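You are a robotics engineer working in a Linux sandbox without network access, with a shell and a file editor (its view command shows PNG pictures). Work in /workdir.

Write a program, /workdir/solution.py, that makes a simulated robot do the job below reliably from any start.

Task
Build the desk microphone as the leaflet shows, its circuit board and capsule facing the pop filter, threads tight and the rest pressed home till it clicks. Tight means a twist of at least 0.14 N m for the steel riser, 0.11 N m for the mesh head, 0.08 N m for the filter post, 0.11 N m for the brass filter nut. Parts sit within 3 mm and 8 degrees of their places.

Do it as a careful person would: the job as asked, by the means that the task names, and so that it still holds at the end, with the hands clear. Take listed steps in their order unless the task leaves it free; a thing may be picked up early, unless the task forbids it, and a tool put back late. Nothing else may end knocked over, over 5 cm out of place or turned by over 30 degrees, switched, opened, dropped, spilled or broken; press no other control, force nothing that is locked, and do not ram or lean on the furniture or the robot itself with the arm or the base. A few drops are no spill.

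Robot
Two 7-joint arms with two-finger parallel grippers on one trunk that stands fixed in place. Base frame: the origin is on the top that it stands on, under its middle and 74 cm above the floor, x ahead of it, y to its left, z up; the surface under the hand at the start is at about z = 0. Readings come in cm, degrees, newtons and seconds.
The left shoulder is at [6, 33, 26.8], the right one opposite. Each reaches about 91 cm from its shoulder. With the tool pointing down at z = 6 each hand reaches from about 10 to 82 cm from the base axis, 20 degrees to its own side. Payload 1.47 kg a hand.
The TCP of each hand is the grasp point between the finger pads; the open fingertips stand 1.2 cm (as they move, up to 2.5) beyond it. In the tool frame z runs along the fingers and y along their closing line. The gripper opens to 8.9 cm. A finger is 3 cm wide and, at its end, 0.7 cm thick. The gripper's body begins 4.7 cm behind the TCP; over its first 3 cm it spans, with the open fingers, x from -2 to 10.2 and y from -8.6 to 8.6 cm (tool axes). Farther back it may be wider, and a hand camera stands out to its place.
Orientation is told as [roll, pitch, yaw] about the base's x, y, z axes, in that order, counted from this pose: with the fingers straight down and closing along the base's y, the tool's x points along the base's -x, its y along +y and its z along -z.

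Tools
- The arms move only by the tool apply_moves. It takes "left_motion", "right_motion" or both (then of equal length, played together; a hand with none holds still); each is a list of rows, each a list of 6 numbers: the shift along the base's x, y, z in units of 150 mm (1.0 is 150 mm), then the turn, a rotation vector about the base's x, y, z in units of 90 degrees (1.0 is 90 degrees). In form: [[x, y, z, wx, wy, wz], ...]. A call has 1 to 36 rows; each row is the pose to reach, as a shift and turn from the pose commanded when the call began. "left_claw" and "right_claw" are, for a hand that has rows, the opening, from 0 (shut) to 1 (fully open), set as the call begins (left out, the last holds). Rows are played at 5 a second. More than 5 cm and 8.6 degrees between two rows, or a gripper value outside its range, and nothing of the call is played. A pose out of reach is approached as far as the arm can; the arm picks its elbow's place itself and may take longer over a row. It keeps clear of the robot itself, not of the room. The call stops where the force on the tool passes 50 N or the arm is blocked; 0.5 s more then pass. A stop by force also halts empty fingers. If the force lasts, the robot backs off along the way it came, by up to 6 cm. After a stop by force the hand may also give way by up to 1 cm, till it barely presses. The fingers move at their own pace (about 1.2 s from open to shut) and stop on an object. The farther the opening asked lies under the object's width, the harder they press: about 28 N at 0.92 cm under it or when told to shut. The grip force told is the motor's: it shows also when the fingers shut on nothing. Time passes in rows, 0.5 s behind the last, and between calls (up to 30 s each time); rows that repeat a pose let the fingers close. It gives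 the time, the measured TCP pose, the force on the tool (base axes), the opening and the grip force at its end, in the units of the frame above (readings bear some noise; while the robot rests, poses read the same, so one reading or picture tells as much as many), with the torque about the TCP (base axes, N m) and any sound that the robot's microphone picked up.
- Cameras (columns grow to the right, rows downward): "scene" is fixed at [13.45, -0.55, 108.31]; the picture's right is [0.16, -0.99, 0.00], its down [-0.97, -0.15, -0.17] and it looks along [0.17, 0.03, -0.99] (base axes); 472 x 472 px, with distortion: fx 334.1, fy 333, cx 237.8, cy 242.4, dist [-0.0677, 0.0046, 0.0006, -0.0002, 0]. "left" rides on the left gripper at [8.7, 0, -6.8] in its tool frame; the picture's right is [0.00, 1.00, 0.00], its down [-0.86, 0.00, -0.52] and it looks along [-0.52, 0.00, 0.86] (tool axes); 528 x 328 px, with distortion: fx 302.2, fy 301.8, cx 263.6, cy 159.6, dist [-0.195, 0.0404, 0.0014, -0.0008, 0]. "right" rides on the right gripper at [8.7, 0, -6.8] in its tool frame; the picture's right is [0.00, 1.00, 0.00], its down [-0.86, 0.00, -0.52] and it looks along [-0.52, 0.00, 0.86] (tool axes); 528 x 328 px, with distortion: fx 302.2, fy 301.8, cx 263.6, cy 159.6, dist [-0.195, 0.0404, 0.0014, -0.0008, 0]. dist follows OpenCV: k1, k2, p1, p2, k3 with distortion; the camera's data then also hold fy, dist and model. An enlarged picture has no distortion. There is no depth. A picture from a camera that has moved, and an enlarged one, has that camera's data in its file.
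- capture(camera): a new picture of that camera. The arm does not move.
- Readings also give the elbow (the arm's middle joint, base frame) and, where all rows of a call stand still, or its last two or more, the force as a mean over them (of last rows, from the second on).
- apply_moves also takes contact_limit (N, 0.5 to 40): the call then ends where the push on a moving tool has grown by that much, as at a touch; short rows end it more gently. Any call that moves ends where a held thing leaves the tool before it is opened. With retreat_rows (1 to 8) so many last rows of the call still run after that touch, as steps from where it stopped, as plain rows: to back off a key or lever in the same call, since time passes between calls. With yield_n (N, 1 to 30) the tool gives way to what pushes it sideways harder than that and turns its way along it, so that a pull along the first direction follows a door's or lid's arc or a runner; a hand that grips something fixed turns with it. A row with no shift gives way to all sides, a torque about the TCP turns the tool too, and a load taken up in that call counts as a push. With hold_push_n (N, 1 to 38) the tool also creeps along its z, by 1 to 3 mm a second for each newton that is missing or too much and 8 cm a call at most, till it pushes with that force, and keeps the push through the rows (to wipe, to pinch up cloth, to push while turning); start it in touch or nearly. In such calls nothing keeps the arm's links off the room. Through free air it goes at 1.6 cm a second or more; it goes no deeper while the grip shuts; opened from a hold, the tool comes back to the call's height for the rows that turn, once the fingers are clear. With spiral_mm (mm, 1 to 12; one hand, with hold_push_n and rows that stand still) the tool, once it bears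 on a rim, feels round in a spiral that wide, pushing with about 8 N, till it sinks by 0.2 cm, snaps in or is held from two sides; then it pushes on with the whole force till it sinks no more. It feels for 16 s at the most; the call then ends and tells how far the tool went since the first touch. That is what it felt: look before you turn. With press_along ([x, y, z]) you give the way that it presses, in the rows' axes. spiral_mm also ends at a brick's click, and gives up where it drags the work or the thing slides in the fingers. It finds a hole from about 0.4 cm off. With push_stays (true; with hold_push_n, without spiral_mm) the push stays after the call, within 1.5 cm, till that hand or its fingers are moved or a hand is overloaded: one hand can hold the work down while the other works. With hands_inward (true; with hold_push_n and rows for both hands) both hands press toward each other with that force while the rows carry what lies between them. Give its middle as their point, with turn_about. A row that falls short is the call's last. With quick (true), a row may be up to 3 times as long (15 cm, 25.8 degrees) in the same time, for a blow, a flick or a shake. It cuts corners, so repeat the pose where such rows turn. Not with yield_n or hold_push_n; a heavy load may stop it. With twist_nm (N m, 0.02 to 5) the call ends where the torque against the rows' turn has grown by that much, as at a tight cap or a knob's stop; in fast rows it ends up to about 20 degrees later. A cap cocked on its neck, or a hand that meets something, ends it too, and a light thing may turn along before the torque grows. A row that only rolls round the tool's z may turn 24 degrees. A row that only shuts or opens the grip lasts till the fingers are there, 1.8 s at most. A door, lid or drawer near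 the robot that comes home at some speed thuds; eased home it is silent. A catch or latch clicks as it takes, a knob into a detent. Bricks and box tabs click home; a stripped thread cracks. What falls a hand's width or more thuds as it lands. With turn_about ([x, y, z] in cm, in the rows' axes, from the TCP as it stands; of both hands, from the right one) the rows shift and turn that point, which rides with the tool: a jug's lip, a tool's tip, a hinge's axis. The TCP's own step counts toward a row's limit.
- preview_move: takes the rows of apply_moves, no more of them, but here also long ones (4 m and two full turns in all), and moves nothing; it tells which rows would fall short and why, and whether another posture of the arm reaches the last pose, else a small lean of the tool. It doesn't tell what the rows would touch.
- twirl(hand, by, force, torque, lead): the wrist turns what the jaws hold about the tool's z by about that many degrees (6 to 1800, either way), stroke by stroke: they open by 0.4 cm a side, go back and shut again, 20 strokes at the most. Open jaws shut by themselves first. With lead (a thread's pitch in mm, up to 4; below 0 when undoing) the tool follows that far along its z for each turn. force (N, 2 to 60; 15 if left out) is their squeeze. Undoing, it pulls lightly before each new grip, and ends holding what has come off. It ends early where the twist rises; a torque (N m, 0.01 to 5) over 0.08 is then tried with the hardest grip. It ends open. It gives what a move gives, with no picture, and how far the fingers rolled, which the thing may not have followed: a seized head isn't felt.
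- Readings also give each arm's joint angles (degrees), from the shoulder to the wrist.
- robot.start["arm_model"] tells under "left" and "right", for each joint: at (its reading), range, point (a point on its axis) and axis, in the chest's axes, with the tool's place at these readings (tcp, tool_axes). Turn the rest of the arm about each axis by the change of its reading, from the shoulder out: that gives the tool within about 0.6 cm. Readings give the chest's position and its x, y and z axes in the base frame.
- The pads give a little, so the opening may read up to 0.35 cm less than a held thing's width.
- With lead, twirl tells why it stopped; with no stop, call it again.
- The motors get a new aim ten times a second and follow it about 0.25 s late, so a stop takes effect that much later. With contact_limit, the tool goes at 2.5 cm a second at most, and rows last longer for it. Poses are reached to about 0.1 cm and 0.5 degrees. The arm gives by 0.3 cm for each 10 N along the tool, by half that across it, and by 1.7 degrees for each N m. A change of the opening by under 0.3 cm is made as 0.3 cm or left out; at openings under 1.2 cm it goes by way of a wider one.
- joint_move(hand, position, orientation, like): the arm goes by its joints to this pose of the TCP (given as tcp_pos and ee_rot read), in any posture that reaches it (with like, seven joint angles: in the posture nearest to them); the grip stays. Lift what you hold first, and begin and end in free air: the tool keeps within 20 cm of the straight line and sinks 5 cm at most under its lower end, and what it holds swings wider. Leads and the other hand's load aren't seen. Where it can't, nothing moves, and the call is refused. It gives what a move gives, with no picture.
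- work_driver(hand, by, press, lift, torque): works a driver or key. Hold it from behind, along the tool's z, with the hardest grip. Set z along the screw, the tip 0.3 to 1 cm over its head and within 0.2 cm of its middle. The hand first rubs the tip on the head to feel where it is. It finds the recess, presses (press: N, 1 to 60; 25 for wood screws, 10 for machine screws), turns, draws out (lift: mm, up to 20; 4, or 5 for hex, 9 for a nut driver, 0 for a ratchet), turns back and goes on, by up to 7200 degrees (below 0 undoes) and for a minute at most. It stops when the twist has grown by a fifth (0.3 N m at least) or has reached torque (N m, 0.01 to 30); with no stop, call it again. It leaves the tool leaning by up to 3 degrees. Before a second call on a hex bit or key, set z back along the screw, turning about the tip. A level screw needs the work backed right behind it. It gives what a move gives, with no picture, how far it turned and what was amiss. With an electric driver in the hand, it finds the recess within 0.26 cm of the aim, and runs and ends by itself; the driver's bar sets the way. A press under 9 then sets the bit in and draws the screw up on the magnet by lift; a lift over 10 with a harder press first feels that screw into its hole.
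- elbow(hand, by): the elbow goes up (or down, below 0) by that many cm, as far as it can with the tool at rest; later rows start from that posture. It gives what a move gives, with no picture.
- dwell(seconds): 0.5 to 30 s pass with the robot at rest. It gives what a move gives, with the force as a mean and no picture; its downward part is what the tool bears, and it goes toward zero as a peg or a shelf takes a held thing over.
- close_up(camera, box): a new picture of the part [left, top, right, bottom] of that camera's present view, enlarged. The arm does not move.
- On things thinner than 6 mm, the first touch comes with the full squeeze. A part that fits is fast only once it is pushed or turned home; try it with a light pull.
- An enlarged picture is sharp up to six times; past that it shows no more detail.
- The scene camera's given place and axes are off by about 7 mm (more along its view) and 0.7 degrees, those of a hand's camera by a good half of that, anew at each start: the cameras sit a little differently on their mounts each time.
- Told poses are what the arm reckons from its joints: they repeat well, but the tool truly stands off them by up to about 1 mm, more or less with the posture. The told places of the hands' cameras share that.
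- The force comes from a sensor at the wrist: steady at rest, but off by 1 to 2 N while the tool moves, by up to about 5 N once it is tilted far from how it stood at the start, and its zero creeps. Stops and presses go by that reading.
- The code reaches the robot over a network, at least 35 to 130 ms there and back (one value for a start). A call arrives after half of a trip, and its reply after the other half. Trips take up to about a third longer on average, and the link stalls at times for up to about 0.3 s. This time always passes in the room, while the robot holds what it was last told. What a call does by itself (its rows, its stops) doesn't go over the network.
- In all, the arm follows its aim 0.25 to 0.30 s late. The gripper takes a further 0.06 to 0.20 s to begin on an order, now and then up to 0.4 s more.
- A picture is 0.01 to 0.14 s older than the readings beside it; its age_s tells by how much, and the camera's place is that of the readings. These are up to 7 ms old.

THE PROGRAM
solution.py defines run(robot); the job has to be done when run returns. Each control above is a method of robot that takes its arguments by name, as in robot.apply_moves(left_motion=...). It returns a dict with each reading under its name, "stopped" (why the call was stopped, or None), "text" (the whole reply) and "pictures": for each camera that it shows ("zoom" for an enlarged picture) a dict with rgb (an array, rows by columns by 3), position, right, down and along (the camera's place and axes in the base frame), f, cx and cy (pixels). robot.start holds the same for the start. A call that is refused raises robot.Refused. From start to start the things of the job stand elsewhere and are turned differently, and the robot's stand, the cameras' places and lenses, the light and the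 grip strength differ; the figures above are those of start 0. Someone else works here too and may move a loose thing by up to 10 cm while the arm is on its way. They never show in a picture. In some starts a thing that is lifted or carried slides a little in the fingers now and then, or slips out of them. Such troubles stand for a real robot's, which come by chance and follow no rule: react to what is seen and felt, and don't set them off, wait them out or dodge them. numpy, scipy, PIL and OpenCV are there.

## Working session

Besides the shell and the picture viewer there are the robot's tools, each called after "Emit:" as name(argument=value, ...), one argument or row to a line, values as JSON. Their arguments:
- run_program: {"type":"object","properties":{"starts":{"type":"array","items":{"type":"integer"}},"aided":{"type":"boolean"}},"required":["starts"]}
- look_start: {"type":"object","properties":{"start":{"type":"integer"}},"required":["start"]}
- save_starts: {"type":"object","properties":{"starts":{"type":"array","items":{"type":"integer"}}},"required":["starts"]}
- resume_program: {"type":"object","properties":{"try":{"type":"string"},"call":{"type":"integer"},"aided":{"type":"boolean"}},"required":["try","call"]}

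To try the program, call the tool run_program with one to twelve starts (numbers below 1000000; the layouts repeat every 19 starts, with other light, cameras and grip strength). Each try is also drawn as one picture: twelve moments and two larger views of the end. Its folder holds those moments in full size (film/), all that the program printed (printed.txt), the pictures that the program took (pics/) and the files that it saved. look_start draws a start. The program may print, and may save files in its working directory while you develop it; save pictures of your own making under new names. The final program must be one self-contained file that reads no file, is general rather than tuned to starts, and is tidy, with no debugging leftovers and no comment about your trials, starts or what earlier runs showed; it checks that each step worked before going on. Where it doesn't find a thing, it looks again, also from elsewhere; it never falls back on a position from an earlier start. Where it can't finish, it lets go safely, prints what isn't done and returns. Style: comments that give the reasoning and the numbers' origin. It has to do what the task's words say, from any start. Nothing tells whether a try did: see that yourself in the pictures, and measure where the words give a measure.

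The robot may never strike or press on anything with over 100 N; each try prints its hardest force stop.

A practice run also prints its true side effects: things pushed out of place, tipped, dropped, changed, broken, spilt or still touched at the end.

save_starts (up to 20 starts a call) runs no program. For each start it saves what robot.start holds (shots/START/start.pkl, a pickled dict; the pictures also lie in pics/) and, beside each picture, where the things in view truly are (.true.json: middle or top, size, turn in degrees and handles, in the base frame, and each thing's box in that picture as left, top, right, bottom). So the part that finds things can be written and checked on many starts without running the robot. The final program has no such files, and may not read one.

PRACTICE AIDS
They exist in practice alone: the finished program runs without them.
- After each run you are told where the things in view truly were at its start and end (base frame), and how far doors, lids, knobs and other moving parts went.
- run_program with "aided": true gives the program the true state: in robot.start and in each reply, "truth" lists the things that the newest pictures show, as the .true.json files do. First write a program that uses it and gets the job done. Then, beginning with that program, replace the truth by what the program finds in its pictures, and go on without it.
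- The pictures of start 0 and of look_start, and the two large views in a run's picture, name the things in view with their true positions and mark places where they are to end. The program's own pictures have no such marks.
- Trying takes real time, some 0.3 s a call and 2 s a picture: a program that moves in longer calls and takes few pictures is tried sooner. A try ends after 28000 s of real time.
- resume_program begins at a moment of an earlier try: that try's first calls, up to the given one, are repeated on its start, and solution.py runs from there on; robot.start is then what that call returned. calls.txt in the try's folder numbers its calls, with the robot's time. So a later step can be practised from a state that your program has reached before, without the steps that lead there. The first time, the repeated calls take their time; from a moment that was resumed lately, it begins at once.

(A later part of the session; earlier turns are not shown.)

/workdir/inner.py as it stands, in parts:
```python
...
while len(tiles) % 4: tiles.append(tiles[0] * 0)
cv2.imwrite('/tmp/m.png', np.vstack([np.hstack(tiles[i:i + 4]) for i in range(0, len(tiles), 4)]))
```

View /workdir/runs/058_start304/film.png

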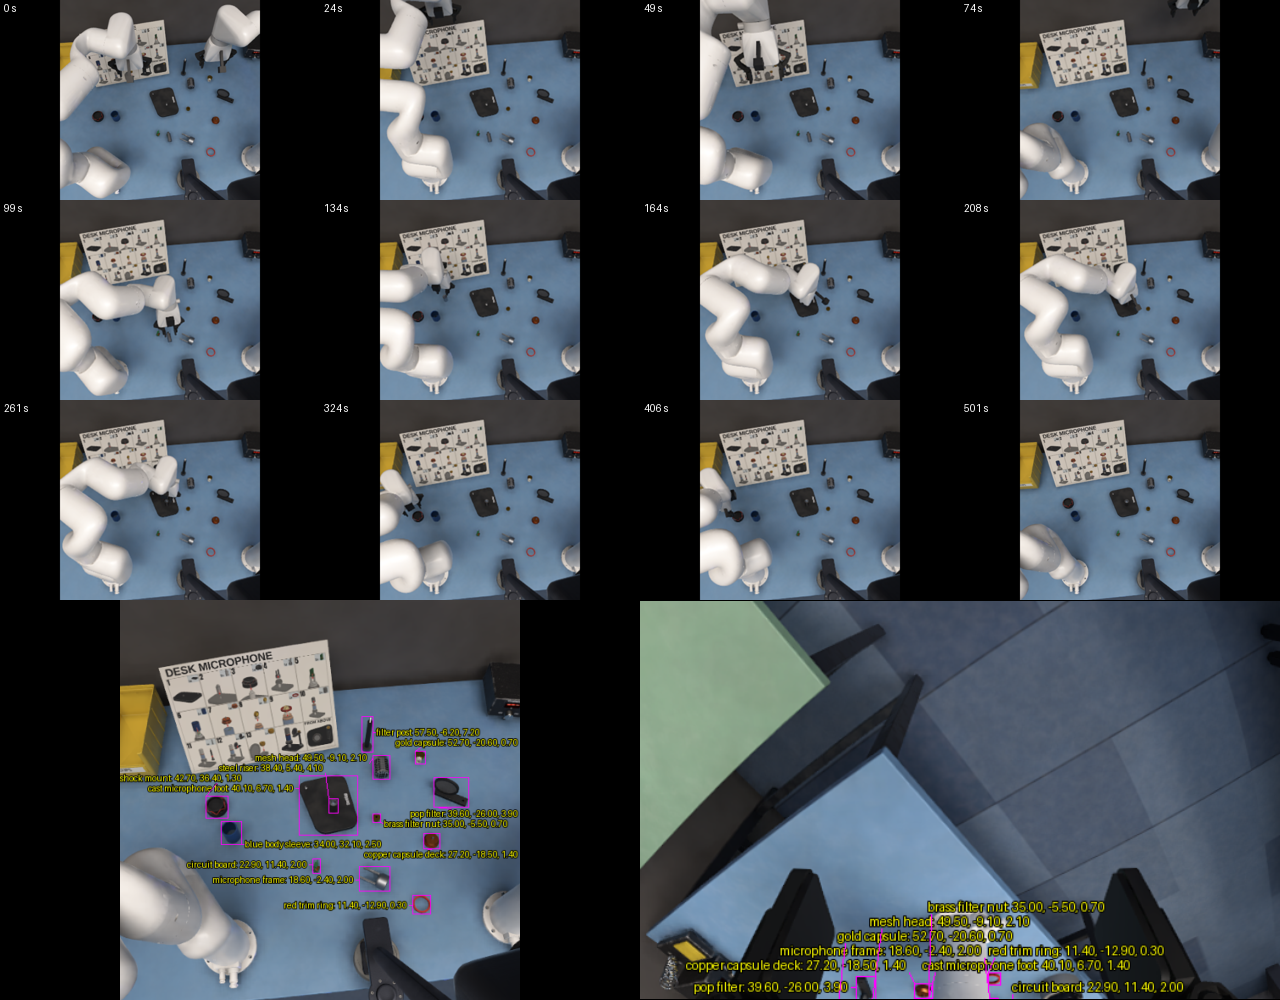

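```bash
cd /workdir && ls runs/058_start304/pics/*.png | wc -l; cat src/j_bench.py
```

```text
133
# ======================================================================================
# The bench: what is known to stand where, and the looking that keeps this true.
# ======================================================================================
LEAST_MERIT = 0.65      # see recognise: a true reading scores 0.75 or more,
SURE_MERIT = 1.1        # and a false one less than this

# Camera places, and the tool's yaw and pitch, for the left hand; the right one mirrors them. At a pitch of 31
# the camera looks straight down. The first looks back along the leaflet's slope; the first three together
# show all of the bench ahead; the others show it again with the fingers elsewhere, and behind the arm's column.
LOOKOUTS = [((70, 22, 46), 180, 10), ((42, 48, 56), 180, 31), ((24, 20, 56), 0, 31), ((44, 4, 48), 180, 31),
            ((16, 60, 50), 0, 31), ((32, 46, 48), 0, 31), ((56, 42, 48), 180, 31), ((20, 4, 48), 0, 31), ((62, 12, 52), 180, 31)]


def thickness(mask):
    """For each pixel of a mask, its distance from the mask's border."""
    return cv2.distanceTransform(mask.astype(np.uint8), cv2.DIST_L2, 5)


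def patches_of(mask):
    count, labels = cv2.connectedComponents(mask.astype(np.uint8))
    areas = np.bincount(labels.ravel())
    return (labels == k for k in range(1, count) if areas[k] > 20)


class Bench:
    def __init__(self, robot):
        self.hands = [Hand(robot, side) for side in ('left', 'right')]
        self.foot = Part('foot')
        self.loose = [Part(name) for name in ORDER[1:]]
        self.seats = {}         # the parts that are built in, with their poses in the foot's axes
        self.clutter = Clutter()
        self.circled = []       # the places that have been looked at from all sides

    def unheld(self, parts):
        return [part for part in parts if not any(hand.load and hand.load.part is part for hand in self.hands)]

    def standing(self):
        return [part for part in self.unheld([self.foot] + self.loose) if part.T is not None]

    def missing(self):
        return [part for part in [self.foot] + self.loose if part.T is None and part.last_seen is not None]

    def foot_yaw(self):
        return heading(self.foot.T[:3, 0])

    def built_in(self, part):
        self.loose.remove(part)
        self.seats[part] = pose([*STEPS[part.name].xy, STEPS[part.name].home])
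        self.foot.solids = self.foot.solids + moved(part.solids, self.seats[part])

    def things(self, hand, without=()):
        """What this hand has to keep clear of while the other one is parked."""
        places = [(part, part.T) for part in self.standing()]
        places += [(part, self.foot.T @ seat) for part, seat in self.seats.items() if self.foot.T is not None]
        found = [balls(apply(T, part.cloud), 0.15) for part, T in places if part not in without]
        for each in self.hands:
            base = each.chain.shoulder * [1, 1, 0]      # the robot keeps 7 cm from an arm's flange, 6 from its column
            found += [balls([base], 7.0), rod(base, each.chain.shoulder, 6.0), balls([base + PLUGS], 3.0)]
            if each is not hand:
                joints = each.chain.forward(each.rest[1])[0]
                found += [rod(joints[1], joints[3], 8), rod(joints[3], joints[6], 8)]
        return np.vstack(found + [MAST, self.clutter.balls])

    # ---- moves of an empty hand
    def withdraw(self, hand):
        if hand.gripping and not hand.load:     # a step has broken off with the jaws on something that stays
            hand.jaws(hand.opening + 1.2)
        if hand.height < HIGH - 1:
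            ways = ways_up(hand.chain, hand.q, hand.T, hand_shape(hand.opening, hand.load), self.things(hand))
            poses = next((poses for poses, _ in ways if hand.can_follow(poses)), None)
            if poses:
                return hand.follow(poses)
            try:
                hand.rise(HIGH - hand.height)
            except Setback:     # the robot's own body is in the way, so draw the hand in first
                hand.go(shifted(hand.T, 0.3 * (hand.stance(0)[0] - hand.T)[:3, 3]), contact_limit=5)
                raise
        return None

    def park(self, hand):
        if not hand.parked:
            self.withdraw(hand)
            hand.jump(*hand.rest)
            hand.parked = True

    def ready(self, hand):
        """Parks the other hand, and lifts this one to where it may swing."""
        for other in self.hands:
            if other is not hand:
                self.park(other)
        self.withdraw(hand)
        if hand.opening < FULL_OPENING - 0.5:
            hand.jaws(FULL_OPENING)     # out of the camera's way

    # ---- looking
    def survey(self):
        """Both cameras are calibrated and look the whole bench over."""
        for hand in self.hands:
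            hand.rise(max(0, HIGH + 4 - hand.height))
        for hand in self.hands:
            calibrated = False
            for lookout in LOOKOUTS[:3]:
                if self.go_to_lookout(hand, *lookout):
                    calibrated = calibrated or hand.calibrate()
                    self.look(hand)

    def search(self):
        """Looks for what is missing, first near where it was last seen, then everywhere and more closely."""
        for eager in (False, True):
            left = [(hand, *lookout) for hand in self.hands for lookout in (LOOKOUTS if eager else LOOKOUTS[1:5])]
            sought = self.missing()
            # Looked at closely, a corner of the leaflet can pass for a steel part, so a weak reading doesn't end the search.
            while left and (self.missing() or eager and any(part.merit < 0.9 for part in sought)):
                near = (self.missing() + sought)[0].last_seen
                left.sort(key=lambda item: np.linalg.norm((np.multiply(item[1], [1, item[0].outward, 1]) - near)[:2]))
                hand = left[0][0]
                if self.go_to_lookout(*left.pop(0)):
                    self.look(hand, eager)
                    if self.foot.T is not None and self.missing():
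                        self.look_on_plate(hand)
        for part in self.missing():
            part.last_seen = None

    def go_to_lookout(self, hand, place, yaw, pitch):
        """Returns whether the hand got there."""
        R = tool_axes(yaw, pitch)
        T = pose(np.multiply(place, [1, hand.outward, 1]) - R @ TOLD_MOUNT[:3, 3], R)
        self.ready(hand)
        for q in hand.postures(T)[:1]:
            with suppress(Setback):
                hand.jump(T, q)
        return alike(hand.T, T, 1.5, 5)

    def look_round(self, place):
        """Space that hasn't been seen through counts as filled, so looking at a tight place from all sides
        may show more room there. Returns whether that was worth a try."""
        if cdist([place], self.clutter.balls[:, :3]).min() > 20 or any(np.linalg.norm(place - seen) < 8 for seen in self.circled):
            return False
        self.circled.append(place)
        hand = min(self.hands, key=lambda hand: hand.strain(place))
        for bearing in range(0, 360, 45):
            eye = np.clip(place + 22 * level(bearing), [25, -74, 48], [74, 74, 48])     # it stays over the bench
            if self.go_to_lookout(hand, eye * [1, hand.outward, 1], bearing + 180, 15):
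                self.look(hand)
        return True

    def look(self, hand, eager=False):
        """Checks the known parts in a wide picture, and examines whatever else stands on the bench."""
        view = hand.view()
        scale = view.scale(view.at_height(view.centre, 0))
        colours = Colours(view, hand.cast, scale)
        for part in self.standing():
            core = thickness(view.cover(part.solids, part.T)) > 0.45 * scale
            if core.any() and view.shows(view.project(apply(part.T, part.corners))).mean() > 0.7 \
                    and not self.behind_column(view.eye, part.centre()):
                bare = colours.bench[core].mean()       # polished steel may mirror the bench, so look closer
                steel = part.name not in HUES and part is not self.foot
                if bare > (0.06 if part is self.foot else 0.15) and not self.confirm(hand, part, [part]) \
                        and (bare > 0.6 or not steel):
                    part.lose()
        examined = np.zeros_like(view.blocked)
        while True:
            known = np.any([view.cover(part.solids, part.T, 0.6 * scale) for part in self.standing()] + [0 * examined], 0)
            blob, parts = self.next_blob(view, colours, scale, known, examined, eager)
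            if blob is None:
                break
            rows, columns = np.nonzero(blob)
            low, high = np.array([columns.min(), rows.min()]), np.array([columns.max(), rows.max()])
            outline = [view.at_height(pixel, 0) for pixel in (low, high, (low[0], high[1]), (high[0], low[1]))]
            spread = np.clip(max(high - low) / scale / 2 - 1.5, 1.0, 4.0)
            found = self.identify(hand, parts, outline, view.at_height((low + high) / 2, 0), spread)
            taken = view.cover(found.solids, found.T, 1.2 * scale) if found else blob
            examined |= taken if (taken & blob & ~examined).any() else blob
        # Small patches amid the bench are parts and their shadows; they hide no clutter.
        free = colours.bench | known
        for patch in patches_of(~free & ~view.blocked):
            if patch.sum() < 60 * scale ** 2 and not (patch[[0, -1]].any() or patch[:, [0, -1]].any()):
                free |= patch
        self.clutter.carve(view, thickness(free | view.blocked) > 0.4 * scale,
                           thickness(~(colours.pale | view.blocked)) > 3.5 * scale)     # its drawings are narrower

    def behind_column(self, eye, point):
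        """Whether an arm's column hides the point. It mirrors the bench, and so would pass for that."""
        line = np.linspace(eye, point, 30)
        columns = [hand.chain.shoulder[:2] for hand in self.hands]
        return cdist(line[line[:, 2] < 36, :2], columns).min() < 7

    def next_blob(self, view, colours, scale, known, examined, eager):
        """The unexplained patch that is most likely a part, and the parts that it could be."""
        unknown = ~(colours.bench | view.blocked | known)
        core = thickness(unknown) > 3.6 * scale        # only the foot is thicker than 7 cm
        best = 0.25 if eager else 0.75, None, None
        if self.foot.T is None:
            for patch in patches_of(core & ~examined):
                if 12 < patch.sum() / scale ** 2 < 120 and self.in_reach(view, patch, False):
                    return thickness(~patch) < 3.6 * scale, [self.foot]
        whole = thickness(np.pad(~view.blocked, 1))[1:-1, 1:-1] > 2
        for patch in patches_of(unknown & ~examined & (thickness(~core) > 4.2 * scale)):
            if 1.2 < patch.sum() / scale ** 2 < 110 and (colours.evidence[patch] > 0.9).sum() > 0.3 * scale ** 2 \
                    and (eager or whole[patch].all()) and self.in_reach(view, patch, eager):
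                around = thickness(~patch)
                alone = (colours.bench | known)[(around > 0.3 * scale) & (around < 1.0 * scale)].mean()
                best = max(best, (alone, patch, self.unheld(self.loose)), key=lambda item: item[0])
        return best[1:] if best[2] else (None, None)

    def in_reach(self, view, patch, also_behind):
        """Whether a patch lies where a hand can get to, and isn't a piece of the robot. The bench ends
        at x = -6, but only a part that has rolled away gets behind the columns."""
        p = view.at_height(np.argwhere(patch).mean(0)[::-1], 0)
        fixtures = [MAST[0, :2]] + [(hand.chain.shoulder + PLUGS)[:2] for hand in self.hands]
        return (-6 * also_behind < p[0] < 76 and abs(p[1]) < 72 and cdist([p[:2]], fixtures).min() > 7
                and not self.behind_column(view.eye, p))

    def identify(self, hand, parts, outline, at, spread, expected=None):
        """Which of the parts stands within this outline, going by an enlarged picture; its pose is noted.
        The point at lies on what it rests on."""
        view, on_plate = hand.view(outline, 1.8), at[2] > PLATE / 2 and self.foot.T is not None
        for other in self.standing():
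            if other is not expected:
                solids = [LETTERING] + other.solids[1:] if on_plate and other is self.foot else other.solids
                view.blocked |= view.cover(solids, other.T, 0.15 * view.scale(at))
        if on_plate:
            view.plate = view.cover(self.foot.solids[:1], self.foot.T)
        readings = recognise(parts, view, hand.cast, at, spread, expected)
        for merit, part, T in sorted(readings, key=lambda reading: -reading[0] - 0.15 * (reading[1].T is None)):
            # It takes a better reading to move a known part, or to put one back to where it wasn't found before.
            least = LEAST_MERIT + 0.1 * sum(np.linalg.norm(part.centre(T) - place) < 4 for place in part.vacated)
            if part.T is not None:
                least = LEAST_MERIT if part is expected else np.clip(part.merit - 0.1, 0.85, SURE_MERIT)
            if merit > least and (not on_plate or view.plate[view.cover(part.solids, T)].any()):
                part.T, part.merit = T, merit
                return part
        return None

    def look_on_plate(self, hand):
        """A part that has got away may have come to rest on the foot."""
        corners = apply(self.foot.T, self.foot.corners)
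        if hand.lens.shows(hand.lens.project(apply(inv(hand.T @ hand.mount), corners))).mean() > 0.5:
            self.identify(hand, self.missing(), corners, self.foot.centre() * [1, 1, 0] + PLATE * Z, 9.0)

    def confirm(self, hand, part, rivals):
        """Measures a known part anew. Returns whether it is still there, and isn't one of its rivals after all."""
        eye, centre = hand.T @ hand.mount[:, 3], part.centre()
        at = centre + (centre - eye[:3]) * (centre[2] - part.floor()) / (eye[2] - centre[2])    # the ground right behind it
        return self.identify(hand, rivals, apply(part.T, part.corners), at, 1.2, part) is part

    def check(self, hand):
        """Looks whether everything still stands as it did when the move under way was planned."""
        before = [(part, part.centre()) for part in self.standing()]
        self.look(hand)
        for part, centre in before:
            if part.T is None or np.linalg.norm(part.centre() - centre) > 1.2:
                raise Moved(f'the {part.name} has been moved')
```

```bash
cd /workdir && cat src/l_work.py; cat src/f_find.py
```

```text
# ======================================================================================
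# Taking, carrying and putting down.
# ======================================================================================
def take(bench, plan):
    try:
        grasp(bench, plan)
    except Setback as setback:
        plan.part.upsets += isinstance(setback, Moved)
        if not isinstance(setback, Moved) or plan.part.upsets % 3 == 0:
            plan.part.shunned.append((plan.hand, plan.grip.T))      # the next attempt takes another grip
        raise


def grasp(bench, plan):
    """Goes down to the part, looking at it from high and from close by, and shuts the jaws on it."""
    part, hand = plan.part, plan.hand
    bench.ready(hand)
    hand.jump(plan.descent[0], plan.q)
    there = plan.descent[1:] + plan.approach
    if not (hand.can_follow(there) and any(hand.can_follow(there + poses + goal[1:]) for poses, goal in plan.onward)):
        raise Setback(f"the {hand.side} arm can't take the {part.name} that way")
    bench.check(hand)
    hand.follow(plan.descent[1:] + plan.descent[-1:], plan.opening)
    bench.check(hand)
    if not bench.confirm(hand, part, bench.loose):
        part.lose()
        raise Moved(f"the {part.name} isn't where it was")
    grip = min(plan.grips(part), key=lambda grip: sum(apart(grip.T, plan.grip.T) / np.array([1, 10])), default=None)
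    if grip is None or not alike(grip.T, plan.grip.T, 1.5, 15) or abs(grip.width - plan.grip.width) > 0.4:
        raise Moved(f'the {part.name} lies otherwise than it seemed')
    over = shifted(grip.T, plan.back)
    if not is_clear([over] + way(over, grip.T), hand_shape(hand.opening), bench.things(hand, [part]), -0.15):
        raise Setback(f'the {part.name} is too close to something')
    hand.follow(through(hand.T, over))
    if hand.go(grip.T, step=0.5, contact_limit=5) and not alike(hand.T, grip.T, 0.3, 3):
        hand.go(over)
        raise Setback(f'the hand met something on its way to the {part.name}')
    G = inv(hand.T) @ part.T
    G[1, 3] = (inv(grip.T) @ part.T)[1, 3]      # the jaws centre it
    hand.jaws(0)
    if not -0.45 < hand.opening - grip.width < 0.25:    # the pads give a little
        hand.jaws(plan.opening)
        hand.go(over)
        part.lose()
        raise Setback(f'the jaws missed the {part.name}')
    hand.load = Load(part, G, hand.opening, grip.R)


def carry(bench, hand, goals):
    """Brings the held part to the first of the goals that it can, and returns that goal."""
    for poses, goal in carry_ways(bench, hand, hand.q, hand.T, hand.load, goals(bench, hand, hand.load)):
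        if hand.can_follow(poses + goal[1:]):
            hand.follow(poses + poses[-1:])
            return goal
    raise NoWay(f'there is no way to carry the {hand.load.part.name}')


def let_go(hand, load, slack):
    """Opens the jaws and lifts them off the part."""
    hand.load = None
    top = apply(hand.T @ load.G, load.part.corners)[:, 2].max() + 0.5       # the fingers may have slid down it
    hand.jaws(load.width + slack)
    hand.rise(top + 1 - headroom(hand.T, hand_shape(hand.opening)), step=1.0)


def lower(hand, by):
    """Lowers the held part, by so much at most, till what is under it is felt."""
    zero, lowest = hand.force, shifted(hand.T, -by * Z)
    for _ in range(3):      # the sensor's noise may end the way down early
        if not hand.go(lowest, step=0.12, contact_limit=2.5) or (hand.force - zero)[2] > 1.5:
            break
    hand.ease(zero)


def put_down(bench, hand):
    """Sets the held part onto a free spot; if it hasn't been lifted yet and can't be, it stays where it is."""
    part = hand.load.part
    try:
        goal = carry(bench, hand, bench_goals)[-1]
    except NoWay:
        if not alike(hand.T @ hand.load.G, part.T, 0.3, 5):
            raise
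        part.shunned.append((hand, hand.T))
    else:
        lower(hand, hand.height - goal[2, 3] + 0.8)
        part.T, part.merit, part.shunned = part.righted(goal @ hand.load.G), 0.0, []
        if all(abs(part.T[2, 2] - rest[2, 2]) > 0.03 for rest in part.rests):
            part.lose()     # it will tip over into one of its rests
    let_go(hand, hand.load, 1.6)


# ======================================================================================
# Telling the parts from the bench, and from each other.
# ======================================================================================
BENCH_TINT = np.array([-0.42, -0.19])   # the blue mat's log(R/B) and log(G/B) under white light


def tint_of(rgb, blur):
    logs = np.log(cv2.GaussianBlur(rgb.astype(np.float32), (0, 0), blur) + 6)
    return logs[..., :2] - logs[..., 2:]


def colour_cast(view):
    """By how much this camera and the light shift all colours; the mat fills most of a wide picture."""
    tint = tint_of(view.rgb, 3)[view.rgb[..., 2] > 60]
    return np.median(tint[tint[:, 0] < np.percentile(tint[:, 0], 10) + 0.2], 0) - BENCH_TINT


class Colours:
    """What a picture's pixels show, at about the given number of pixels per cm."""

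    def __init__(self, view, cast, scale, shrink=1.0):
        self.shrink = shrink
        rgb, blocked, plate = (cv2.resize(a.astype(np.uint8), None, fx=shrink, fy=shrink, interpolation=cv2.INTER_AREA)
                               for a in (view.rgb, view.blocked, view.plate & ~view.blocked))
        tint = tint_of(rgb, 0.8) - cast
        strength, hue = np.linalg.norm(tint, axis=2), np.degrees(np.arctan2(tint[..., 1], tint[..., 0])) % 360
        vivid = (strength > 0.35) & (blocked == 0)
        self.hues = {'red': vivid & ((hue < 16) | (hue > 320)), 'orange': vivid & (hue > 14) & (hue < 35),
                     'yellow': vivid & (hue > 33) & (hue < 65), 'green': vivid & (hue > 80) & (hue < 175),
                     'blue': vivid & (hue > 195) & (hue < 230) & (strength > 0.72)}
        # The bench is a wide stretch that is blue and without edges; so is the plate, but grey. Shade keeps their tints.
        plate = plate > 0
        if plate.any():
            tint[plate] += BENCH_TINT - np.median(tint[plate], 0)
        off = np.linalg.norm(tint - BENCH_TINT, axis=2)
        light = np.log(cv2.GaussianBlur(rgb.astype(np.float32).mean(2), (0, 0), 1.0) + 10)
        smooth = np.hypot(cv2.Sobel(light, -1, 1, 0), cv2.Sobel(light, -1, 0, 1)) / 8 < 0.04
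        plain = ((off < 0.24) & smooth & (blocked == 0)).astype(np.uint8)
        _, labels, stats, _ = cv2.connectedComponentsWithStats(plain, connectivity=4)
        wide = stats[:, cv2.CC_STAT_AREA] > 14 * scale ** 2      # more than fits inside the ring
        wide[0] = False
        self.bench = wide[labels] | ((cv2.dilate(wide[labels].astype(np.uint8), disc(1)) > 0) & (off < 0.24))
        for ground in (plate, ~plate):
            if (self.bench & ground).any():
                light[ground] -= np.median(light[self.bench & ground])
        self.pale = (light > -0.1) & ~(self.bench | self.hues['yellow'] | self.hues['orange'])      # paper: 0.35
        # Evidence of a thing, from -1 to 1. Sharp shadows and mirrored blue say next to nothing.
        sure = np.maximum((off - 0.12) / 0.15, (light - 0.2) / 0.15)
        shade = np.clip((-light - 0.15) / 0.5, 0, 0.7)
        self.evidence = np.where(self.bench, shade - 1, np.clip(sure, 0.25, 1)).astype(np.float32) * (blocked == 0)

    def place(self, patches):
        return [(patch + 0.5) * self.shrink - 0.5 for patch in patches]

    def suits(self, name, T, mask):
        """Whether the pixels under the mask have the colours of that part in the pose T."""
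        shares = {hue: where[mask].mean() for hue, where in self.hues.items()}
        hue, least = HUES.get(name, (None, 0))
        least *= name != 'mount' or T[2, 2] > -0.3      # its red cord hardly shows from below
        foreign = sum(share for other, share in shares.items() if other != hue)
        return shares.get(hue, 0) >= least and foreign < (0.25 if hue is None else 0.35 + shares[hue])


def stencil(patches, shape, rim):
    """1 inside a shape and -0.5 in a rim around it: a thing must fill it and end with it."""
    inside = paint(patches, shape)
    return (1.5 * inside - 0.5 * cv2.dilate(inside, disc(rim))).astype(np.float32)


def guesses(part, view, colours, at, spread):
    """Poses within spread of the point at whose outlines match the picture best."""
    scale = view.scale(at) * colours.shrink
    rim, slack = max(2, round(0.35 * scale)), int(spread * scale) + 1
    border = int(part.size * scale * 1.5) + slack + rim
    evidence = cv2.copyMakeBorder(colours.evidence, *[border] * 4, cv2.BORDER_CONSTANT, value=0)
    found = []
    for k, rest in enumerate(part.rests):
        upright = abs(rest[2, 2]) > 0.999
        span = PERIOD.get(part.name, 360 * (part.name in ROLLS)) if upright else 360
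        for yaw in np.arange(0, span or 1, 10 if part.size > 9 else 15):
            R = rot(Z, yaw) @ rest
            rise = part.centre(part.resting(R, at))[2]
            below = view.at_height(view.project(at), rise) * [1, 1, 0] + Z * at[2]
            T = part.resting(R, below)
            patches = colours.place(view.outline(part.solids, T))
            low = np.floor(np.vstack(patches).min(0)).astype(int) - rim - 1
            size = np.ceil(np.vstack(patches).max(0)).astype(int) + rim + 2 - low
            (left, top), (right, bottom) = low + border - slack, low + size + border + slack
            if min(left, top) < 0 or right > evidence.shape[1] or bottom > evidence.shape[0]:
                continue
            shape = stencil([patch - low for patch in patches], size[::-1], rim)
            _, merit, _, best = cv2.minMaxLoc(cv2.matchTemplate(evidence[top:bottom, left:right], shape, cv2.TM_CCORR))
            middle = part.centre(T)
            move = view.at_height(view.project(middle) + (np.array(best) - slack) / colours.shrink, middle[2]) - middle
            found.append((merit, merit / np.abs(shape).sum(), k, yaw, shifted(T, move)))
    found.sort(key=lambda guess: -guess[0])
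    kept = []
    for merit, share, k, yaw, T in found:
        others = [yaw2 for k2, yaw2, _ in kept if k2 == k]      # in the same rest
        if share > 0.25 and merit > 0.7 * found[0][0] and (not others or len(kept) < 8) \
                and len(others) < 4 and all(abs(wrap(yaw - yaw2)) > 25 for yaw2 in others):
            kept.append((k, yaw, T))
    return [T for _, _, T in kept]


def edges_of(solids, view, others=()):
    """What fit_edges needs to draw a shape for this view, with a point for every five pixels."""
    return view, lambda T: visible_edges(solids, T, view.eye, max(0.08, 5 / view.scale(T[:3, 3])), others)


def on_bench(part, T):
    """The ways in which a resting part can differ from the pose T."""
    lying = abs(T[2, 2]) < 0.999
    turns = [15 * Z * (lying or part.name in ROLLS), 15 * T[:3, 2] * (lying and part.name == 'frame')]
    return freedom([X, Y], turns)


def recognise(parts, view, cast, at, spread, expected=None):
    """The (merit, part, pose) of every reading of what this picture shows near the point at."""
    def covered(part, T):
        return paint(colours.place(view.outline(part.solids, T)), colours.bench.shape)

    readings = []
    shrink = min(1.0, (7 if min(part.size for part in parts) < 16 else 3) / view.scale(at))
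    colours = Colours(view, cast, view.scale(at) * shrink, shrink)
    for part in parts:
        tries = [T for T in guesses(part, view, colours, at, spread) if colours.suits(part.name, T, covered(part, T) > 0)]
        for T in tries + [part.T] * (part is expected):
            sight = edges_of(part.solids, view)
            T = settle(sight, T, (X, Y), 0.7, Z, 20 * (part.name in ROLLS or abs(T[2, 2]) < 0.999))
            T, support = fit_edges([sight], T, on_bench(part, T))
            inside = covered(part, T)
            rim = cv2.dilate(inside, disc(3)) > cv2.dilate(inside, disc(1))
            if inside.any() and rim.any():
                contrast = (colours.evidence[inside > 0].mean() - colours.evidence[rim].mean()) / 2
                # Upside down, the nut still shows every edge of an upright one; a truly upright one leads by 0.3.
                readings.append((support + contrast - 0.08 * T[2, 2] * (part.name == 'nut'), part, T))
    return sorted(readings, key=lambda reading: -reading[0])
```

```bash
cd /workdir && ls runs/058_start304/pics/*.png | sed 's/.*\///' | sort -n | tr '\n' ' ' | cut -c1-2200; echo; sed -n '1,3p' runs/058_start304/calls.txt | cut -c1-200; grep -n "" runs/058_start304/calls.txt | sed -n '160,215p' | cut -c1-110
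```

```text
000_left.png 000_right.png 000_scene.png 007_left.png 008_zoom.png 010_zoom.png 012_zoom.png 014_left.png 015_left.png 016_zoom.png 017_zoom.png 019_zoom.png 020_zoom.png 021_zoom.png 022_zoom.png 023_zoom.png 025_zoom.png 026_zoom.png 030_left.png 031_zoom.png 032_zoom.png 035_zoom.png 037_left.png 038_left.png 039_zoom.png 040_zoom.png 041_zoom.png 042_zoom.png 044_zoom.png 045_zoom.png 046_zoom.png 050_left.png 051_zoom.png 052_zoom.png 054_zoom.png 057_left.png 058_left.png 059_zoom.png 060_zoom.png 061_zoom.png 062_zoom.png 063_zoom.png 069_right.png 070_zoom.png 071_zoom.png 073_zoom.png 075_right.png 076_right.png 077_zoom.png 080_right.png 083_right.png 084_zoom.png 085_zoom.png 091_left.png 092_zoom.png 093_zoom.png 096_left.png 097_zoom.png 098_zoom.png 119_left.png 120_zoom.png 121_zoom.png 124_left.png 125_zoom.png 132_left.png 133_zoom.png 134_zoom.png 211_left.png 212_zoom.png 214_left.png 215_zoom.png 216_zoom.png 224_left.png 225_zoom.png 229_left.png 231_left.png 232_zoom.png 240_left.png 241_zoom.png 245_left.png 246_zoom.png 249_left.png 250_zoom.png 257_left.png 258_zoom.png 262_left.png 263_zoom.png 266_left.png 267_zoom.png 274_left.png 275_zoom.png 280_left.png 281_zoom.png 283_left.png 284_zoom.png 291_left.png 292_zoom.png 297_left.png 299_left.png 300_zoom.png 307_left.png 308_zoom.png 313_left.png 315_left.png 316_zoom.png 323_left.png 324_zoom.png 326_left.png 327_zoom.png 328_zoom.png 336_left.png 337_zoom.png 341_left.png 343_left.png 344_zoom.png 352_left.png 353_zoom.png 355_left.png 356_zoom.png 357_zoom.png 364_left.png 365_zoom.png 370_left.png 371_zoom.png 373_left.png 374_zoom.png 384_left.png 385_zoom.png 386_zoom.png 391_left.png 392_zoom.png 394_left.png 395_zoom.png 

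1 1.6 s apply_moves
2 3.3 s apply_moves
3 8.1 s joint_move
160:160 243.1 s apply_moves
161:161 244.9 s apply_moves
162:162 246.3 s apply_moves
163:163 247.6 s apply_moves
164:164 248.8 s apply_moves
165:165 250.4 s apply_moves
166:166 251.6 s apply_moves
167:167 252.8 s apply_moves
168:168 254.0 s apply_moves
169:169 255.2 s apply_moves
170:170 256.4 s apply_moves
171:171 257.6 s apply_moves
172:172 258.9 s apply_moves
173:173 260.5 s apply_moves
174:174 261.1 s preview_move
175:175 263.8 s apply_moves
176:176 265.4 s apply_moves
177:177 267.0 s joint_move
178:178 267.1 s preview_move
179:179 267.3 s preview_move
180:180 267.4 s capture
181:181 267.5 s close_up
182:182 271.0 s apply_moves
183:183 271.1 s capture
184:184 271.2 s close_up
185:185 271.9 s close_up
186:186 275.4 s preview_move
187:187 278.1 s apply_moves
188:188 279.3 s apply_moves
189:189 280.8 s joint_move
190:190 280.9 s preview_move
191:191 281.1 s preview_move
192:192 281.2 s capture
193:193 281.3 s close_up
194:194 285.4 s joint_move
195:195 285.5 s preview_move
196:196 285.7 s preview_move
197:197 285.7 s capture
198:198 288.6 s apply_moves
199:199 288.7 s capture
200:200 288.8 s close_up
201:201 291.5 s preview_move
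202:202 294.1 s apply_moves
203:203 295.3 s apply_moves
204:204 298.7 s joint_move
205:205 298.8 s preview_move
206:206 298.9 s preview_move
207:207 299.0 s capture
208:208 299.1 s close_up
209:209 303.2 s joint_move
210:210 303.3 s preview_move
211:211 303.4 s preview_move
212:212 303.5 s capture
213:213 303.6 s close_up
214:214 306.9 s apply_moves
215:215 306.9 s capture
```

```bash
cd /workdir && python3 - <<'E'
import cv2, numpy as np
names='211_left 212_zoom 214_left 215_zoom 216_zoom 224_left 225_zoom 229_left 231_left 232_zoom 240_left 241_zoom'.split()
t=[]
for n in names:
    im=cv2.imread(f'runs/058_start304/pics/{n}.png'); h,w=im.shape[:2]
    s=min(400/w,260/h); im=cv2.resize(im,None,fx=s,fy=s,interpolation=cv2.INTER_AREA)
    c=np.zeros((260,400,3),np.uint8); c[:im.shape[0],:im.shape[1]]=im
    cv2.putText(c,n,(3,14),0,0.5,(0,255,255),1); t.append(c)
cv2.imwrite('/tmp/m.png',np.vstack([np.hstack(t[i:i+4]) for i in range(0,12,4)]))
E
cat src/c_parts.py
```

```text
# ======================================================================================
# The kit. All sizes were measured in enlarged pictures of the parts. A part's z is its
# axis as built in, and its origin is the middle of its underside.
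# ======================================================================================
POST_XY = (7.8, 5.62)       # the small stud, from the big one, in the foot's axes
PLATE = 1.6                 # the height of the foot's plate; its rounded edge shows 0.2 lower
LETTERING = box((-0.1, 4.2), (-4.95, -3.5), (1.3, PLATE))       # the white name on it
FACING_X = rot(Y, 90)       # lays a disc's axis along x

SOLIDS = {
    'foot': [Prism(rounded([(-3.5, -2.8, 2.7), (7.5, -3.0, 2.5), (8.0, 5.5, 2.0), (-3.1, 2.8, 3.1)]),
                   0.35, PLATE - 0.2),
             Lathe([(0, 1.4), (0.5, 1.5), (0.5, 2.6), (0.4, 2.7), (0, 2.7)], unseen=(1, 2)),
             Lathe([(0, 1.4), (0.3, 1.5), (0.3, 2.32), (0.23, 2.4), (0, 2.4)], pose([*POST_XY, 0]),
                   unseen=(1, 2))],
    'riser': [Lathe([(0.6, 0), (1.1, 0), (1.1, 4), (0.6, 4), (0.6, 4.85), (0.45, 5), (0, 5), (0, 1.3),
                     (0.5, 1.3), (0.5, 0.1)], unseen=(8, 9))],
    'mount': [Lathe([(0, 0), (2.89, 0), (2.89, 1.48), (2.6, 1.48), (2.3, 1.0), (2.3, 2.49), (1.98, 2.49),
                     (1.98, 1.6), (0, 1.6)], unseen=(4,))],
    'frame': [Lathe([(0, 0), (1.8, 0), (1.95, 0.15), (1.95, 2), (1.7, 2), (1.7, 2.35), (1.57, 2.5), (0, 2.5)]),
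              box((-0.4, 0.4), (1.1, 1.58), (2.5, 6.6)), box((-0.4, 0.4), (-1.58, -1.1), (2.5, 6.6))],
    'board': [box((-0.08, 0.08), (-1.3, 1.3), (0, 4)), box((-0.79, 0.79), (-0.79, 0.79), (0, 0.7)),
              box((-0.63, 0.63), (-0.55, 0.55), (0.7, 0.95)), box((-0.34, 0.34), (-0.59, 0.59), (2.35, 3.7))],
    'sleeve': [Lathe([(1.73, 0), (2.04, 0), (2.04, 5), (1.73, 5)])],
    'deck': [Lathe([(0, 0), (1.7, 0), (1.7, 0.4), (2, 0.4), (2, 0.7), (1.65, 0.7), (1.65, 1.83), (1.5, 2),
                    (0.3, 2), (0.3, 2.7), (0.22, 2.8), (0, 2.8)], unseen=(2, 8, 9))],
    'capsule': [Lathe([(0.39, 0), (0.9, 0), (0.9, 0.91), (0, 0.91), (0, 0.8), (0.31, 0.8), (0.31, 0.1)],
                      unseen=(5, 6)),
                Lathe([(0, -0.46), (1.28, -0.46), (1.37, -0.37), (1.37, 0.37), (1.28, 0.46), (0, 0.46)],
                      pose([0, 0, 2.45], FACING_X))],
    'ring': [Lathe([(1.69, 0), (2.1, 0), (2.1, 0.6), (1.69, 0.6)])],
    'head': [Lathe([(1.72, 0), (2.03, 0), (2.03, 0.91), (2.03, 4.79), (1.93, 5.19), (1.34, 5.5), (0, 5.5),
                    (0, 5.1), (1.72, 4.9)], unseen=(8,))],
    'post': [Lathe([(0, 0), (1.38, 0), (1.38, 1.05), (0.65, 1.05), (0.65, 12.15), (0.25, 12.15), (0.25, 14.33),
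                    (0.18, 14.4), (0, 14.4)], unseen=(6,))],
    'filter': [box((-1.09, 1.09), (-7.8, 1.1), (0, 1)),
               Lathe([(0, -0.05), (2.8, -0.05), (2.8, -0.3), (3.33, -0.3), (3.33, 0.3), (2.8, 0.3), (2.8, 0.05),
                      (0, 0.05)], pose([0, -5.62, 4.38], FACING_X)),
               Lathe([(0.3, 0.9), (0.31, 0.9), (0.31, 1)], unseen=(0, 1))],
    'nut': [Lathe([(0.365, 0), (0.76, 0), (0.76, 0.37), (1.04, 0.37), (1.04, 1.4), (0.27, 1.4), (0.27, 0.1)],
                  unseen=(2,))],
}
ORDER = list(SOLIDS)        # as the leaflet's steps 1 to 13

# Parts that aren't round, with the turns about their own z in which they can lie.
ROLLS = {'foot': (), 'frame': range(0, 180, 30), 'board': (0, 90), 'capsule': (0, 90), 'filter': (0, 180)}
PERIOD = {'frame': 180, 'board': 180, 'capsule': 180}       # these look the same after half a turn
SPIN = 10                                                   # round parts are tried in turns this far apart
EITHER_END = ('sleeve', 'ring')                             # plain tubes: either end may be up

# A coloured part's hue (see Colours), and the least share of its outline that shows it.
HUES = {'mount': ('red', 0.01), 'board': ('green', 0.15), 'sleeve': ('blue', 0.15), 'deck': ('orange', 0.2),
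        'capsule': ('yellow', 0.03), 'ring': ('red', 0.12), 'nut': ('yellow', 0.1)}


class Part:
    """A part of the kit: its shape, the ways in which it can rest, and where it was last seen."""

    def __init__(self, name):
        self.name, self.solids = name, SOLIDS[name]
        self.T = None           # its pose; None while it is missing
        self.merit = 0.0        # how well a picture showed it there
        self.last_seen = 40 * X     # where to begin looking for it; None once it has been sought in vain
        self.vacated = []       # where it has been expected in vain
        self.shunned = []       # the (hand, pose) of grips on it that have failed
        self.upsets = 0         # how often taking it was given up since something had moved
        self.corners = np.vstack([apply(s.place, s.corners()) for s in self.solids] + [np.zeros(3)])    # the foot has pads
        low, high = self.corners.min(0), self.corners.max(0)
        self.middle, self.size, self.height = (low + high) / 2, np.linalg.norm(high - low), high[2]
        grid = np.mgrid[tuple(slice(a + 0.01, b, 0.12) for a, b in zip(low, high))].reshape(3, -1).T
        filled = grid[np.any([s.contains(apply(inv(s.place), grid)) for s in self.solids], 0)]
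        self.balance = filled.mean(0)
        self.points = np.vstack([apply(s.place, s.surface()) for s in self.solids] + [filled])
        # One of them in each 0.5 cm cube stands for it when the hand's room is checked.
        self.cloud = self.points[np.unique(np.floor(self.points / 0.5), axis=0, return_index=True)[1]]
        self.rests = [np.eye(3)] + [R for roll in ROLLS.get(name, (0,)) for R in self.rests_at(roll)]

    def rests_at(self, roll):
        """It can rest on each side of its convex outline that has its balance point above it."""
        turn = rot(Z, roll)
        hull = cv2.convexHull((self.corners @ turn.T)[:, ::2].astype(np.float32))[:, 0]
        balance = (turn @ self.balance)[::2]
        for a, b in zip(hull, np.roll(hull, -1, 0)):
            along = unit(b - a)
            tilt = np.degrees(np.arctan2(along[1], along[0])) % 360
            rise = abs((balance - a) @ (along[::-1] * [1, -1]))
            # It has to stand a tip of 4 degrees; of 10 if it is upside down, where it could fall any way.
            steady = min((balance - a) @ along, (b - balance) @ along) > (0.07 if tilt < 179 else 0.17) * rise
            if steady and 5 < tilt < (170 if self.name in EITHER_END else 180.5) and (tilt < 179 or roll == 0):
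                yield rot(Y, tilt) @ turn

    def resting(self, R, at):
        """Its pose when it rests, turned by R, with its middle above the point at."""
        p = at - R @ self.middle
        return pose([p[0], p[1], at[2] - (self.corners @ R[2]).min()], R)

    def righted(self, T):
        """A plain tube that is upside down counts as upright."""
        return T @ pose(self.height * Z, rot(X, 180)) if self.name in EITHER_END and T[2, 2] < -0.5 else T

    def centre(self, T=None):
        return apply(self.T if T is None else T, self.middle)

    def tilt(self):
        return angle_between(self.T[:3, 2], Z)

    def floor(self):
        """The height of what it rests on: the bench, or the foot's plate."""
        return PLATE * (apply(self.T, self.corners)[:, 2].min() > PLATE / 2)

    def spins(self):
        """The turns about its own axis that leave it as it was."""
        step = PERIOD.get(self.name, 360 if self.name in ROLLS else SPIN)
        return [pose(R=rot(Z, angle)) for angle in range(0, 360, step)]

    def lose(self, near=None):
        if near is None:
            near = self.centre()
            self.vacated.append(near)
        self.last_seen, self.T = near, None
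```

View /tmp/m.png

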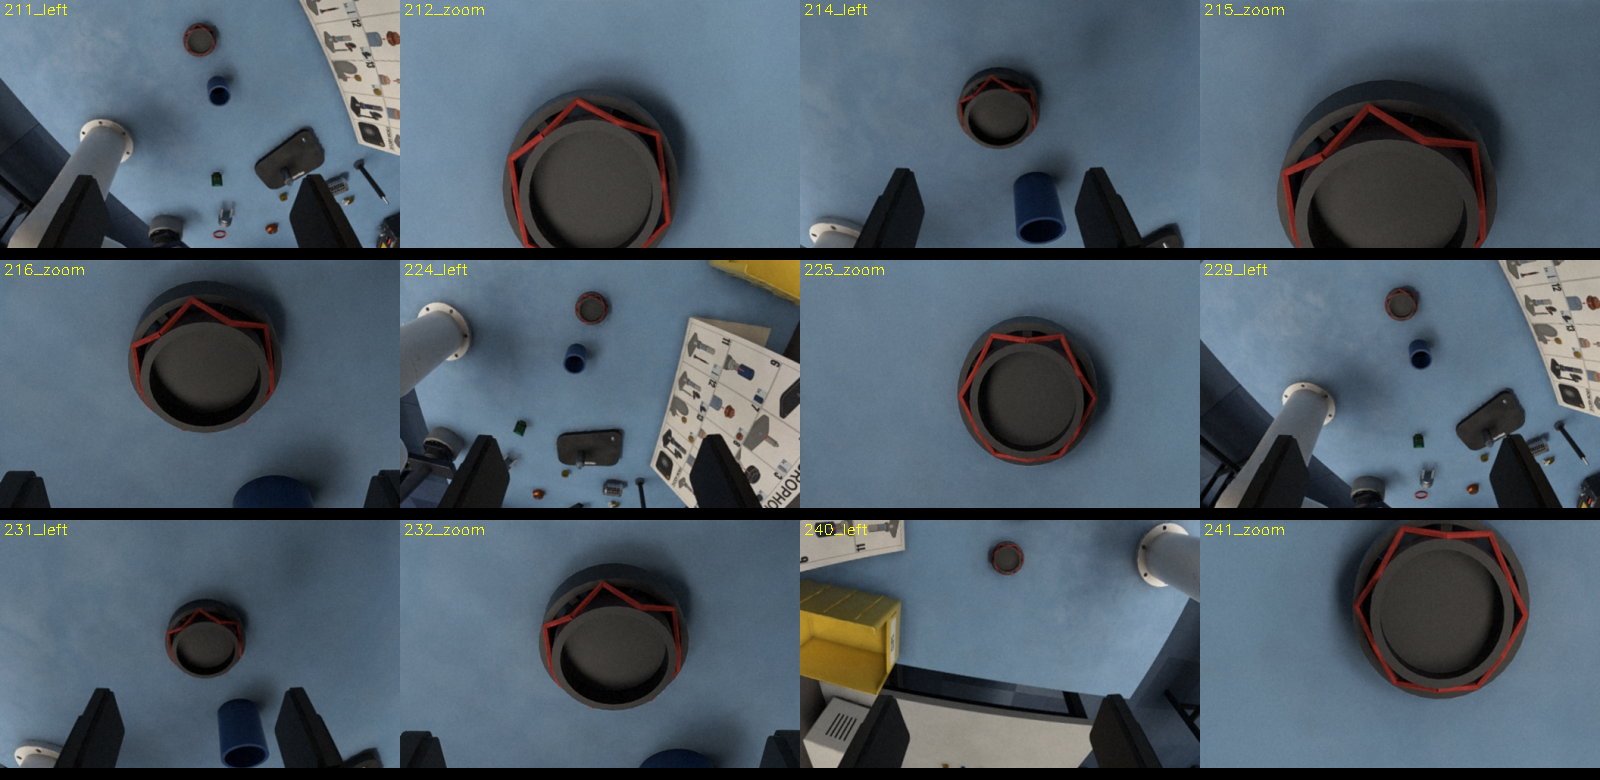

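```bash
cd /workdir && ./mk2.sh spy.py && sed -n 140,224p src/h_hand.py; cat src/g_lens.py
```

```text
        self.follow([self.T] * 6, hold_push_n=force, **options)

    def ease(self, zero, ways=(1, 1, 1)):
        """Lets the arm's spring go slack in these directions; zero is the force read in free air."""
        self.nudge((self.force - zero) * GIVE * ways)

    def jump(self, T, q):
        """To the pose T by the joints, in the posture q. Only for an empty hand, high over the bench."""
        for bearing in (55, 10):        # the robot finds no way where the straight line leads over its shoulder
            with suppress(Setback):
                return self.by_joints(T, q)
            self.by_joints(*self.stance(bearing))
        return self.by_joints(T, q)

    def by_joints(self, T, q):
        self.parked = False
        angles = Rotation.from_matrix(T[:3, :3] @ TOOL_DOWN).as_euler('xyz', degrees=True)
        self.call('joint_move', hand=self.side, position=T[:3, 3].tolist(), orientation=angles.tolist(), like=q.tolist())
        if apart(self.T, T)[0] > 1.5:
            raise Setback(f"the {self.side} arm didn't get to where it was sent")

    def stance(self, bearing, reach=36):
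        """A high pose with the arm swung outward by so many degrees and the wrist unwound, and its posture."""
        bearing *= self.outward
        T = pose(self.chain.shoulder + reach * level(bearing) + 14 * Z, tool_axes(bearing + 180))
        return T, self.postures(T)[0]

    def strain(self, points):
        """A cost for working at these points: the arm does best from 28 to 48 cm off its shoulder."""
        span = np.linalg.norm((points - self.chain.shoulder)[..., :2], axis=-1)
        return 0.02 * (np.abs(span - 38) - 10).clip(min=0) ** 2

    def postures(self, T):
        """The elbow-up postures that reach T, those far from the joints' limits first."""
        base = -self.outward * heading(T[:3, 3] - self.chain.shoulder)
        wrist = wrap(-180 + self.outward * yaw_of(T) + base)
        wrists = [wrist] + [wrist - 360 * np.sign(wrist)] * int(abs(wrist) > 150)
        found = [self.chain.solve(T, [base, -20, 0, 130, 0, 80, q7], 0.5, 60) for q7 in wrists]
        return sorted((q for q in found if q is not None and self.chain.margin(q) > JOINT_MARGIN),
                      key=lambda q: -self.chain.margin(q))

    # ---- pictures
    def wide(self):
        return self.robot.capture(camera=self.side)['pictures'][self.side]

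    def enlarged(self, points, margin):
        """An enlarged picture of these points (given in the camera's axes) and a margin round them."""
        pixels = self.lens.project(points)
        low, high = pixels.min(0), pixels.max(0)
        half = (high - low) / 2 + margin * self.lens.scale(np.mean(points, 0))
        half = np.array([WIDTH, HEIGHT]) / 2 * np.clip(max(2 * half / [WIDTH, HEIGHT]), 1 / 6, 1)     # sharp up to 6 times
        middle = np.clip((low + high) / 2, half, [WIDTH, HEIGHT] - half)
        frame = np.r_[middle - half, middle + half].round().astype(int).tolist()
        return self.robot.close_up(camera=self.side, box=frame)['pictures']['zoom']

    def view(self, points=None, margin=1.0):
        """A new picture, wide or enlarged round the points."""
        picture = self.wide() if points is None else self.enlarged(apply(inv(self.T @ self.mount), points), margin)
        axes = Rotation.from_matrix(np.array([picture[key] for key in ('right', 'down', 'along')]).T).as_matrix()
        # The camera's told place is steadier than the TCP's reading, so the tool's pose is taken from it.
        T = pose(picture['position'], axes) @ inv(TOLD_MOUNT)
        self.bias += 0.3 * (T - self.T)[:3, 3]
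        self.T = T
        view = View(picture, T @ self.mount)
        view.blocked = view.cover(finger_solids(self.opening), T, 0.01 * view.focal[0])
        if self.load:
            view.blocked |= view.cover(self.load.part.solids, T @ self.load.G, 5)
        return view

    def calibrate(self):
        """Works out the camera's true place from the fingers, seen open and shut against the bench."""
        self.jaws(FULL_OPENING)
        mount, pictures = rough_mount(self.wide()), []
        for state, side in (('open', (1, 1, 1)), ('open', (1, -1, 1)), ('shut', None)):
            ends = np.reshape(FINGER_EDGES[state], (-1, 3))
            if state == 'shut':
                self.follow([self.T] * 2, 0)
            points = ends * side if side else np.vstack([ends, ends * [1, -1, 1]])
            pictures.append((self.enlarged(apply(inv(mount), points), 0.6), state))
        self.jaws(FULL_OPENING)
        self.mount, support = exact_mount(pictures, mount)
        self.cast = colour_cast(self.view())
        return support > 0.6


# ======================================================================================
# The hand as its own camera sees it. The camera sits on its mount up to 1 cm and 0.7
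# degrees off its told place, so the true place is worked out from the fingers' outlines.
# ======================================================================================
TOLD_MOUNT = pose([8.645, 0, -6.74], rot(Y, -31.27) @ rot(Z, 90))     # the told camera, in the tool's axes

# Straight stretches of one finger's outline in the tool's axes, with the jaws wide open and shut.
FINGER_EDGES = {
    'open': [((1.70, 5.025, 0.05), (1.70, 5.025, 0.70)), ((0.92, 5.708, -2.05), (0.91, 5.708, -0.45)),
             ((1.62, 4.64, 0.907), (1.62, 4.94, 0.907)), ((-0.85, 4.44, 1.076), (1.15, 4.44, 1.089)),
             ((-1.464, 4.44, -1.3), (-1.476, 4.44, 0.5))],
    'shut': [((1.69, 0.585, 1.25), (1.69, 0.585, 1.90)), ((0.91, 1.268, -0.85), (0.90, 1.268, 0.75)),
             ((1.61, 0.2, 2.100), (1.61, 0.5, 2.100)), ((0.90, 0.8, 1.134), (0.90, 1.15, 1.134))],
}


def finger_edges(view, state):
    ends = np.array(FINGER_EDGES[state])
    ends = np.vstack([ends, ends * [1, -1, 1]])
    points = np.vstack([np.linspace(a, b, 14) for a, b in ends])
    ways = np.repeat(unit(ends[:, 1] - ends[:, 0]), 14, 0)
    return view, lambda T: (apply(T, points), ways @ T[:3, :3].T)


def finger_solids(opening):
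    """The fingers and their knuckles, as far as they stand in the camera's view."""
    tip, half = tip_reach(opening), opening / 2
    return [box(x, sorted(side * (half + np.array(y))), (tip - z[0], tip - z[1])) for side in (-1, 1)
            for x, y, z in (((-1.6, 1.7), (0, 0.6), (4.0, 0)), ((-0.9, 0.95), (0, 1.3), (5.0, 1.2)),
                            ((-1.6, 1.7), (0, 2.2), (7.0, 3.9)), ((-1.6, 1.7), (0, 4.0), (8.0, 5.5)))]


def rough_mount(picture):
    """The camera's place in the tool's axes, from a wide picture with the jaws open."""
    sight = finger_edges(View(picture, TOLD_MOUNT), 'open')
    T, _ = max((fit_edges([sight], settle(sight, pose(Z * depth), (X, Y), 1.2), freedom(shift=0.5, turn=0.7))
                for depth in (-0.9, -0.45, 0, 0.45, 0.9)), key=lambda fit: fit[1])
    return inv(T) @ TOLD_MOUNT


def exact_mount(pictures, mount):
    """The same from enlarged (picture, jaws' state) pairs, and how well they bear it out."""
    sights = [finger_edges(View(picture, mount), state) for picture, state in pictures]
    T, support = fit_edges(sights, pose(), freedom(shift=0.5, turn=2.0))
    return inv(T) @ mount, support
```

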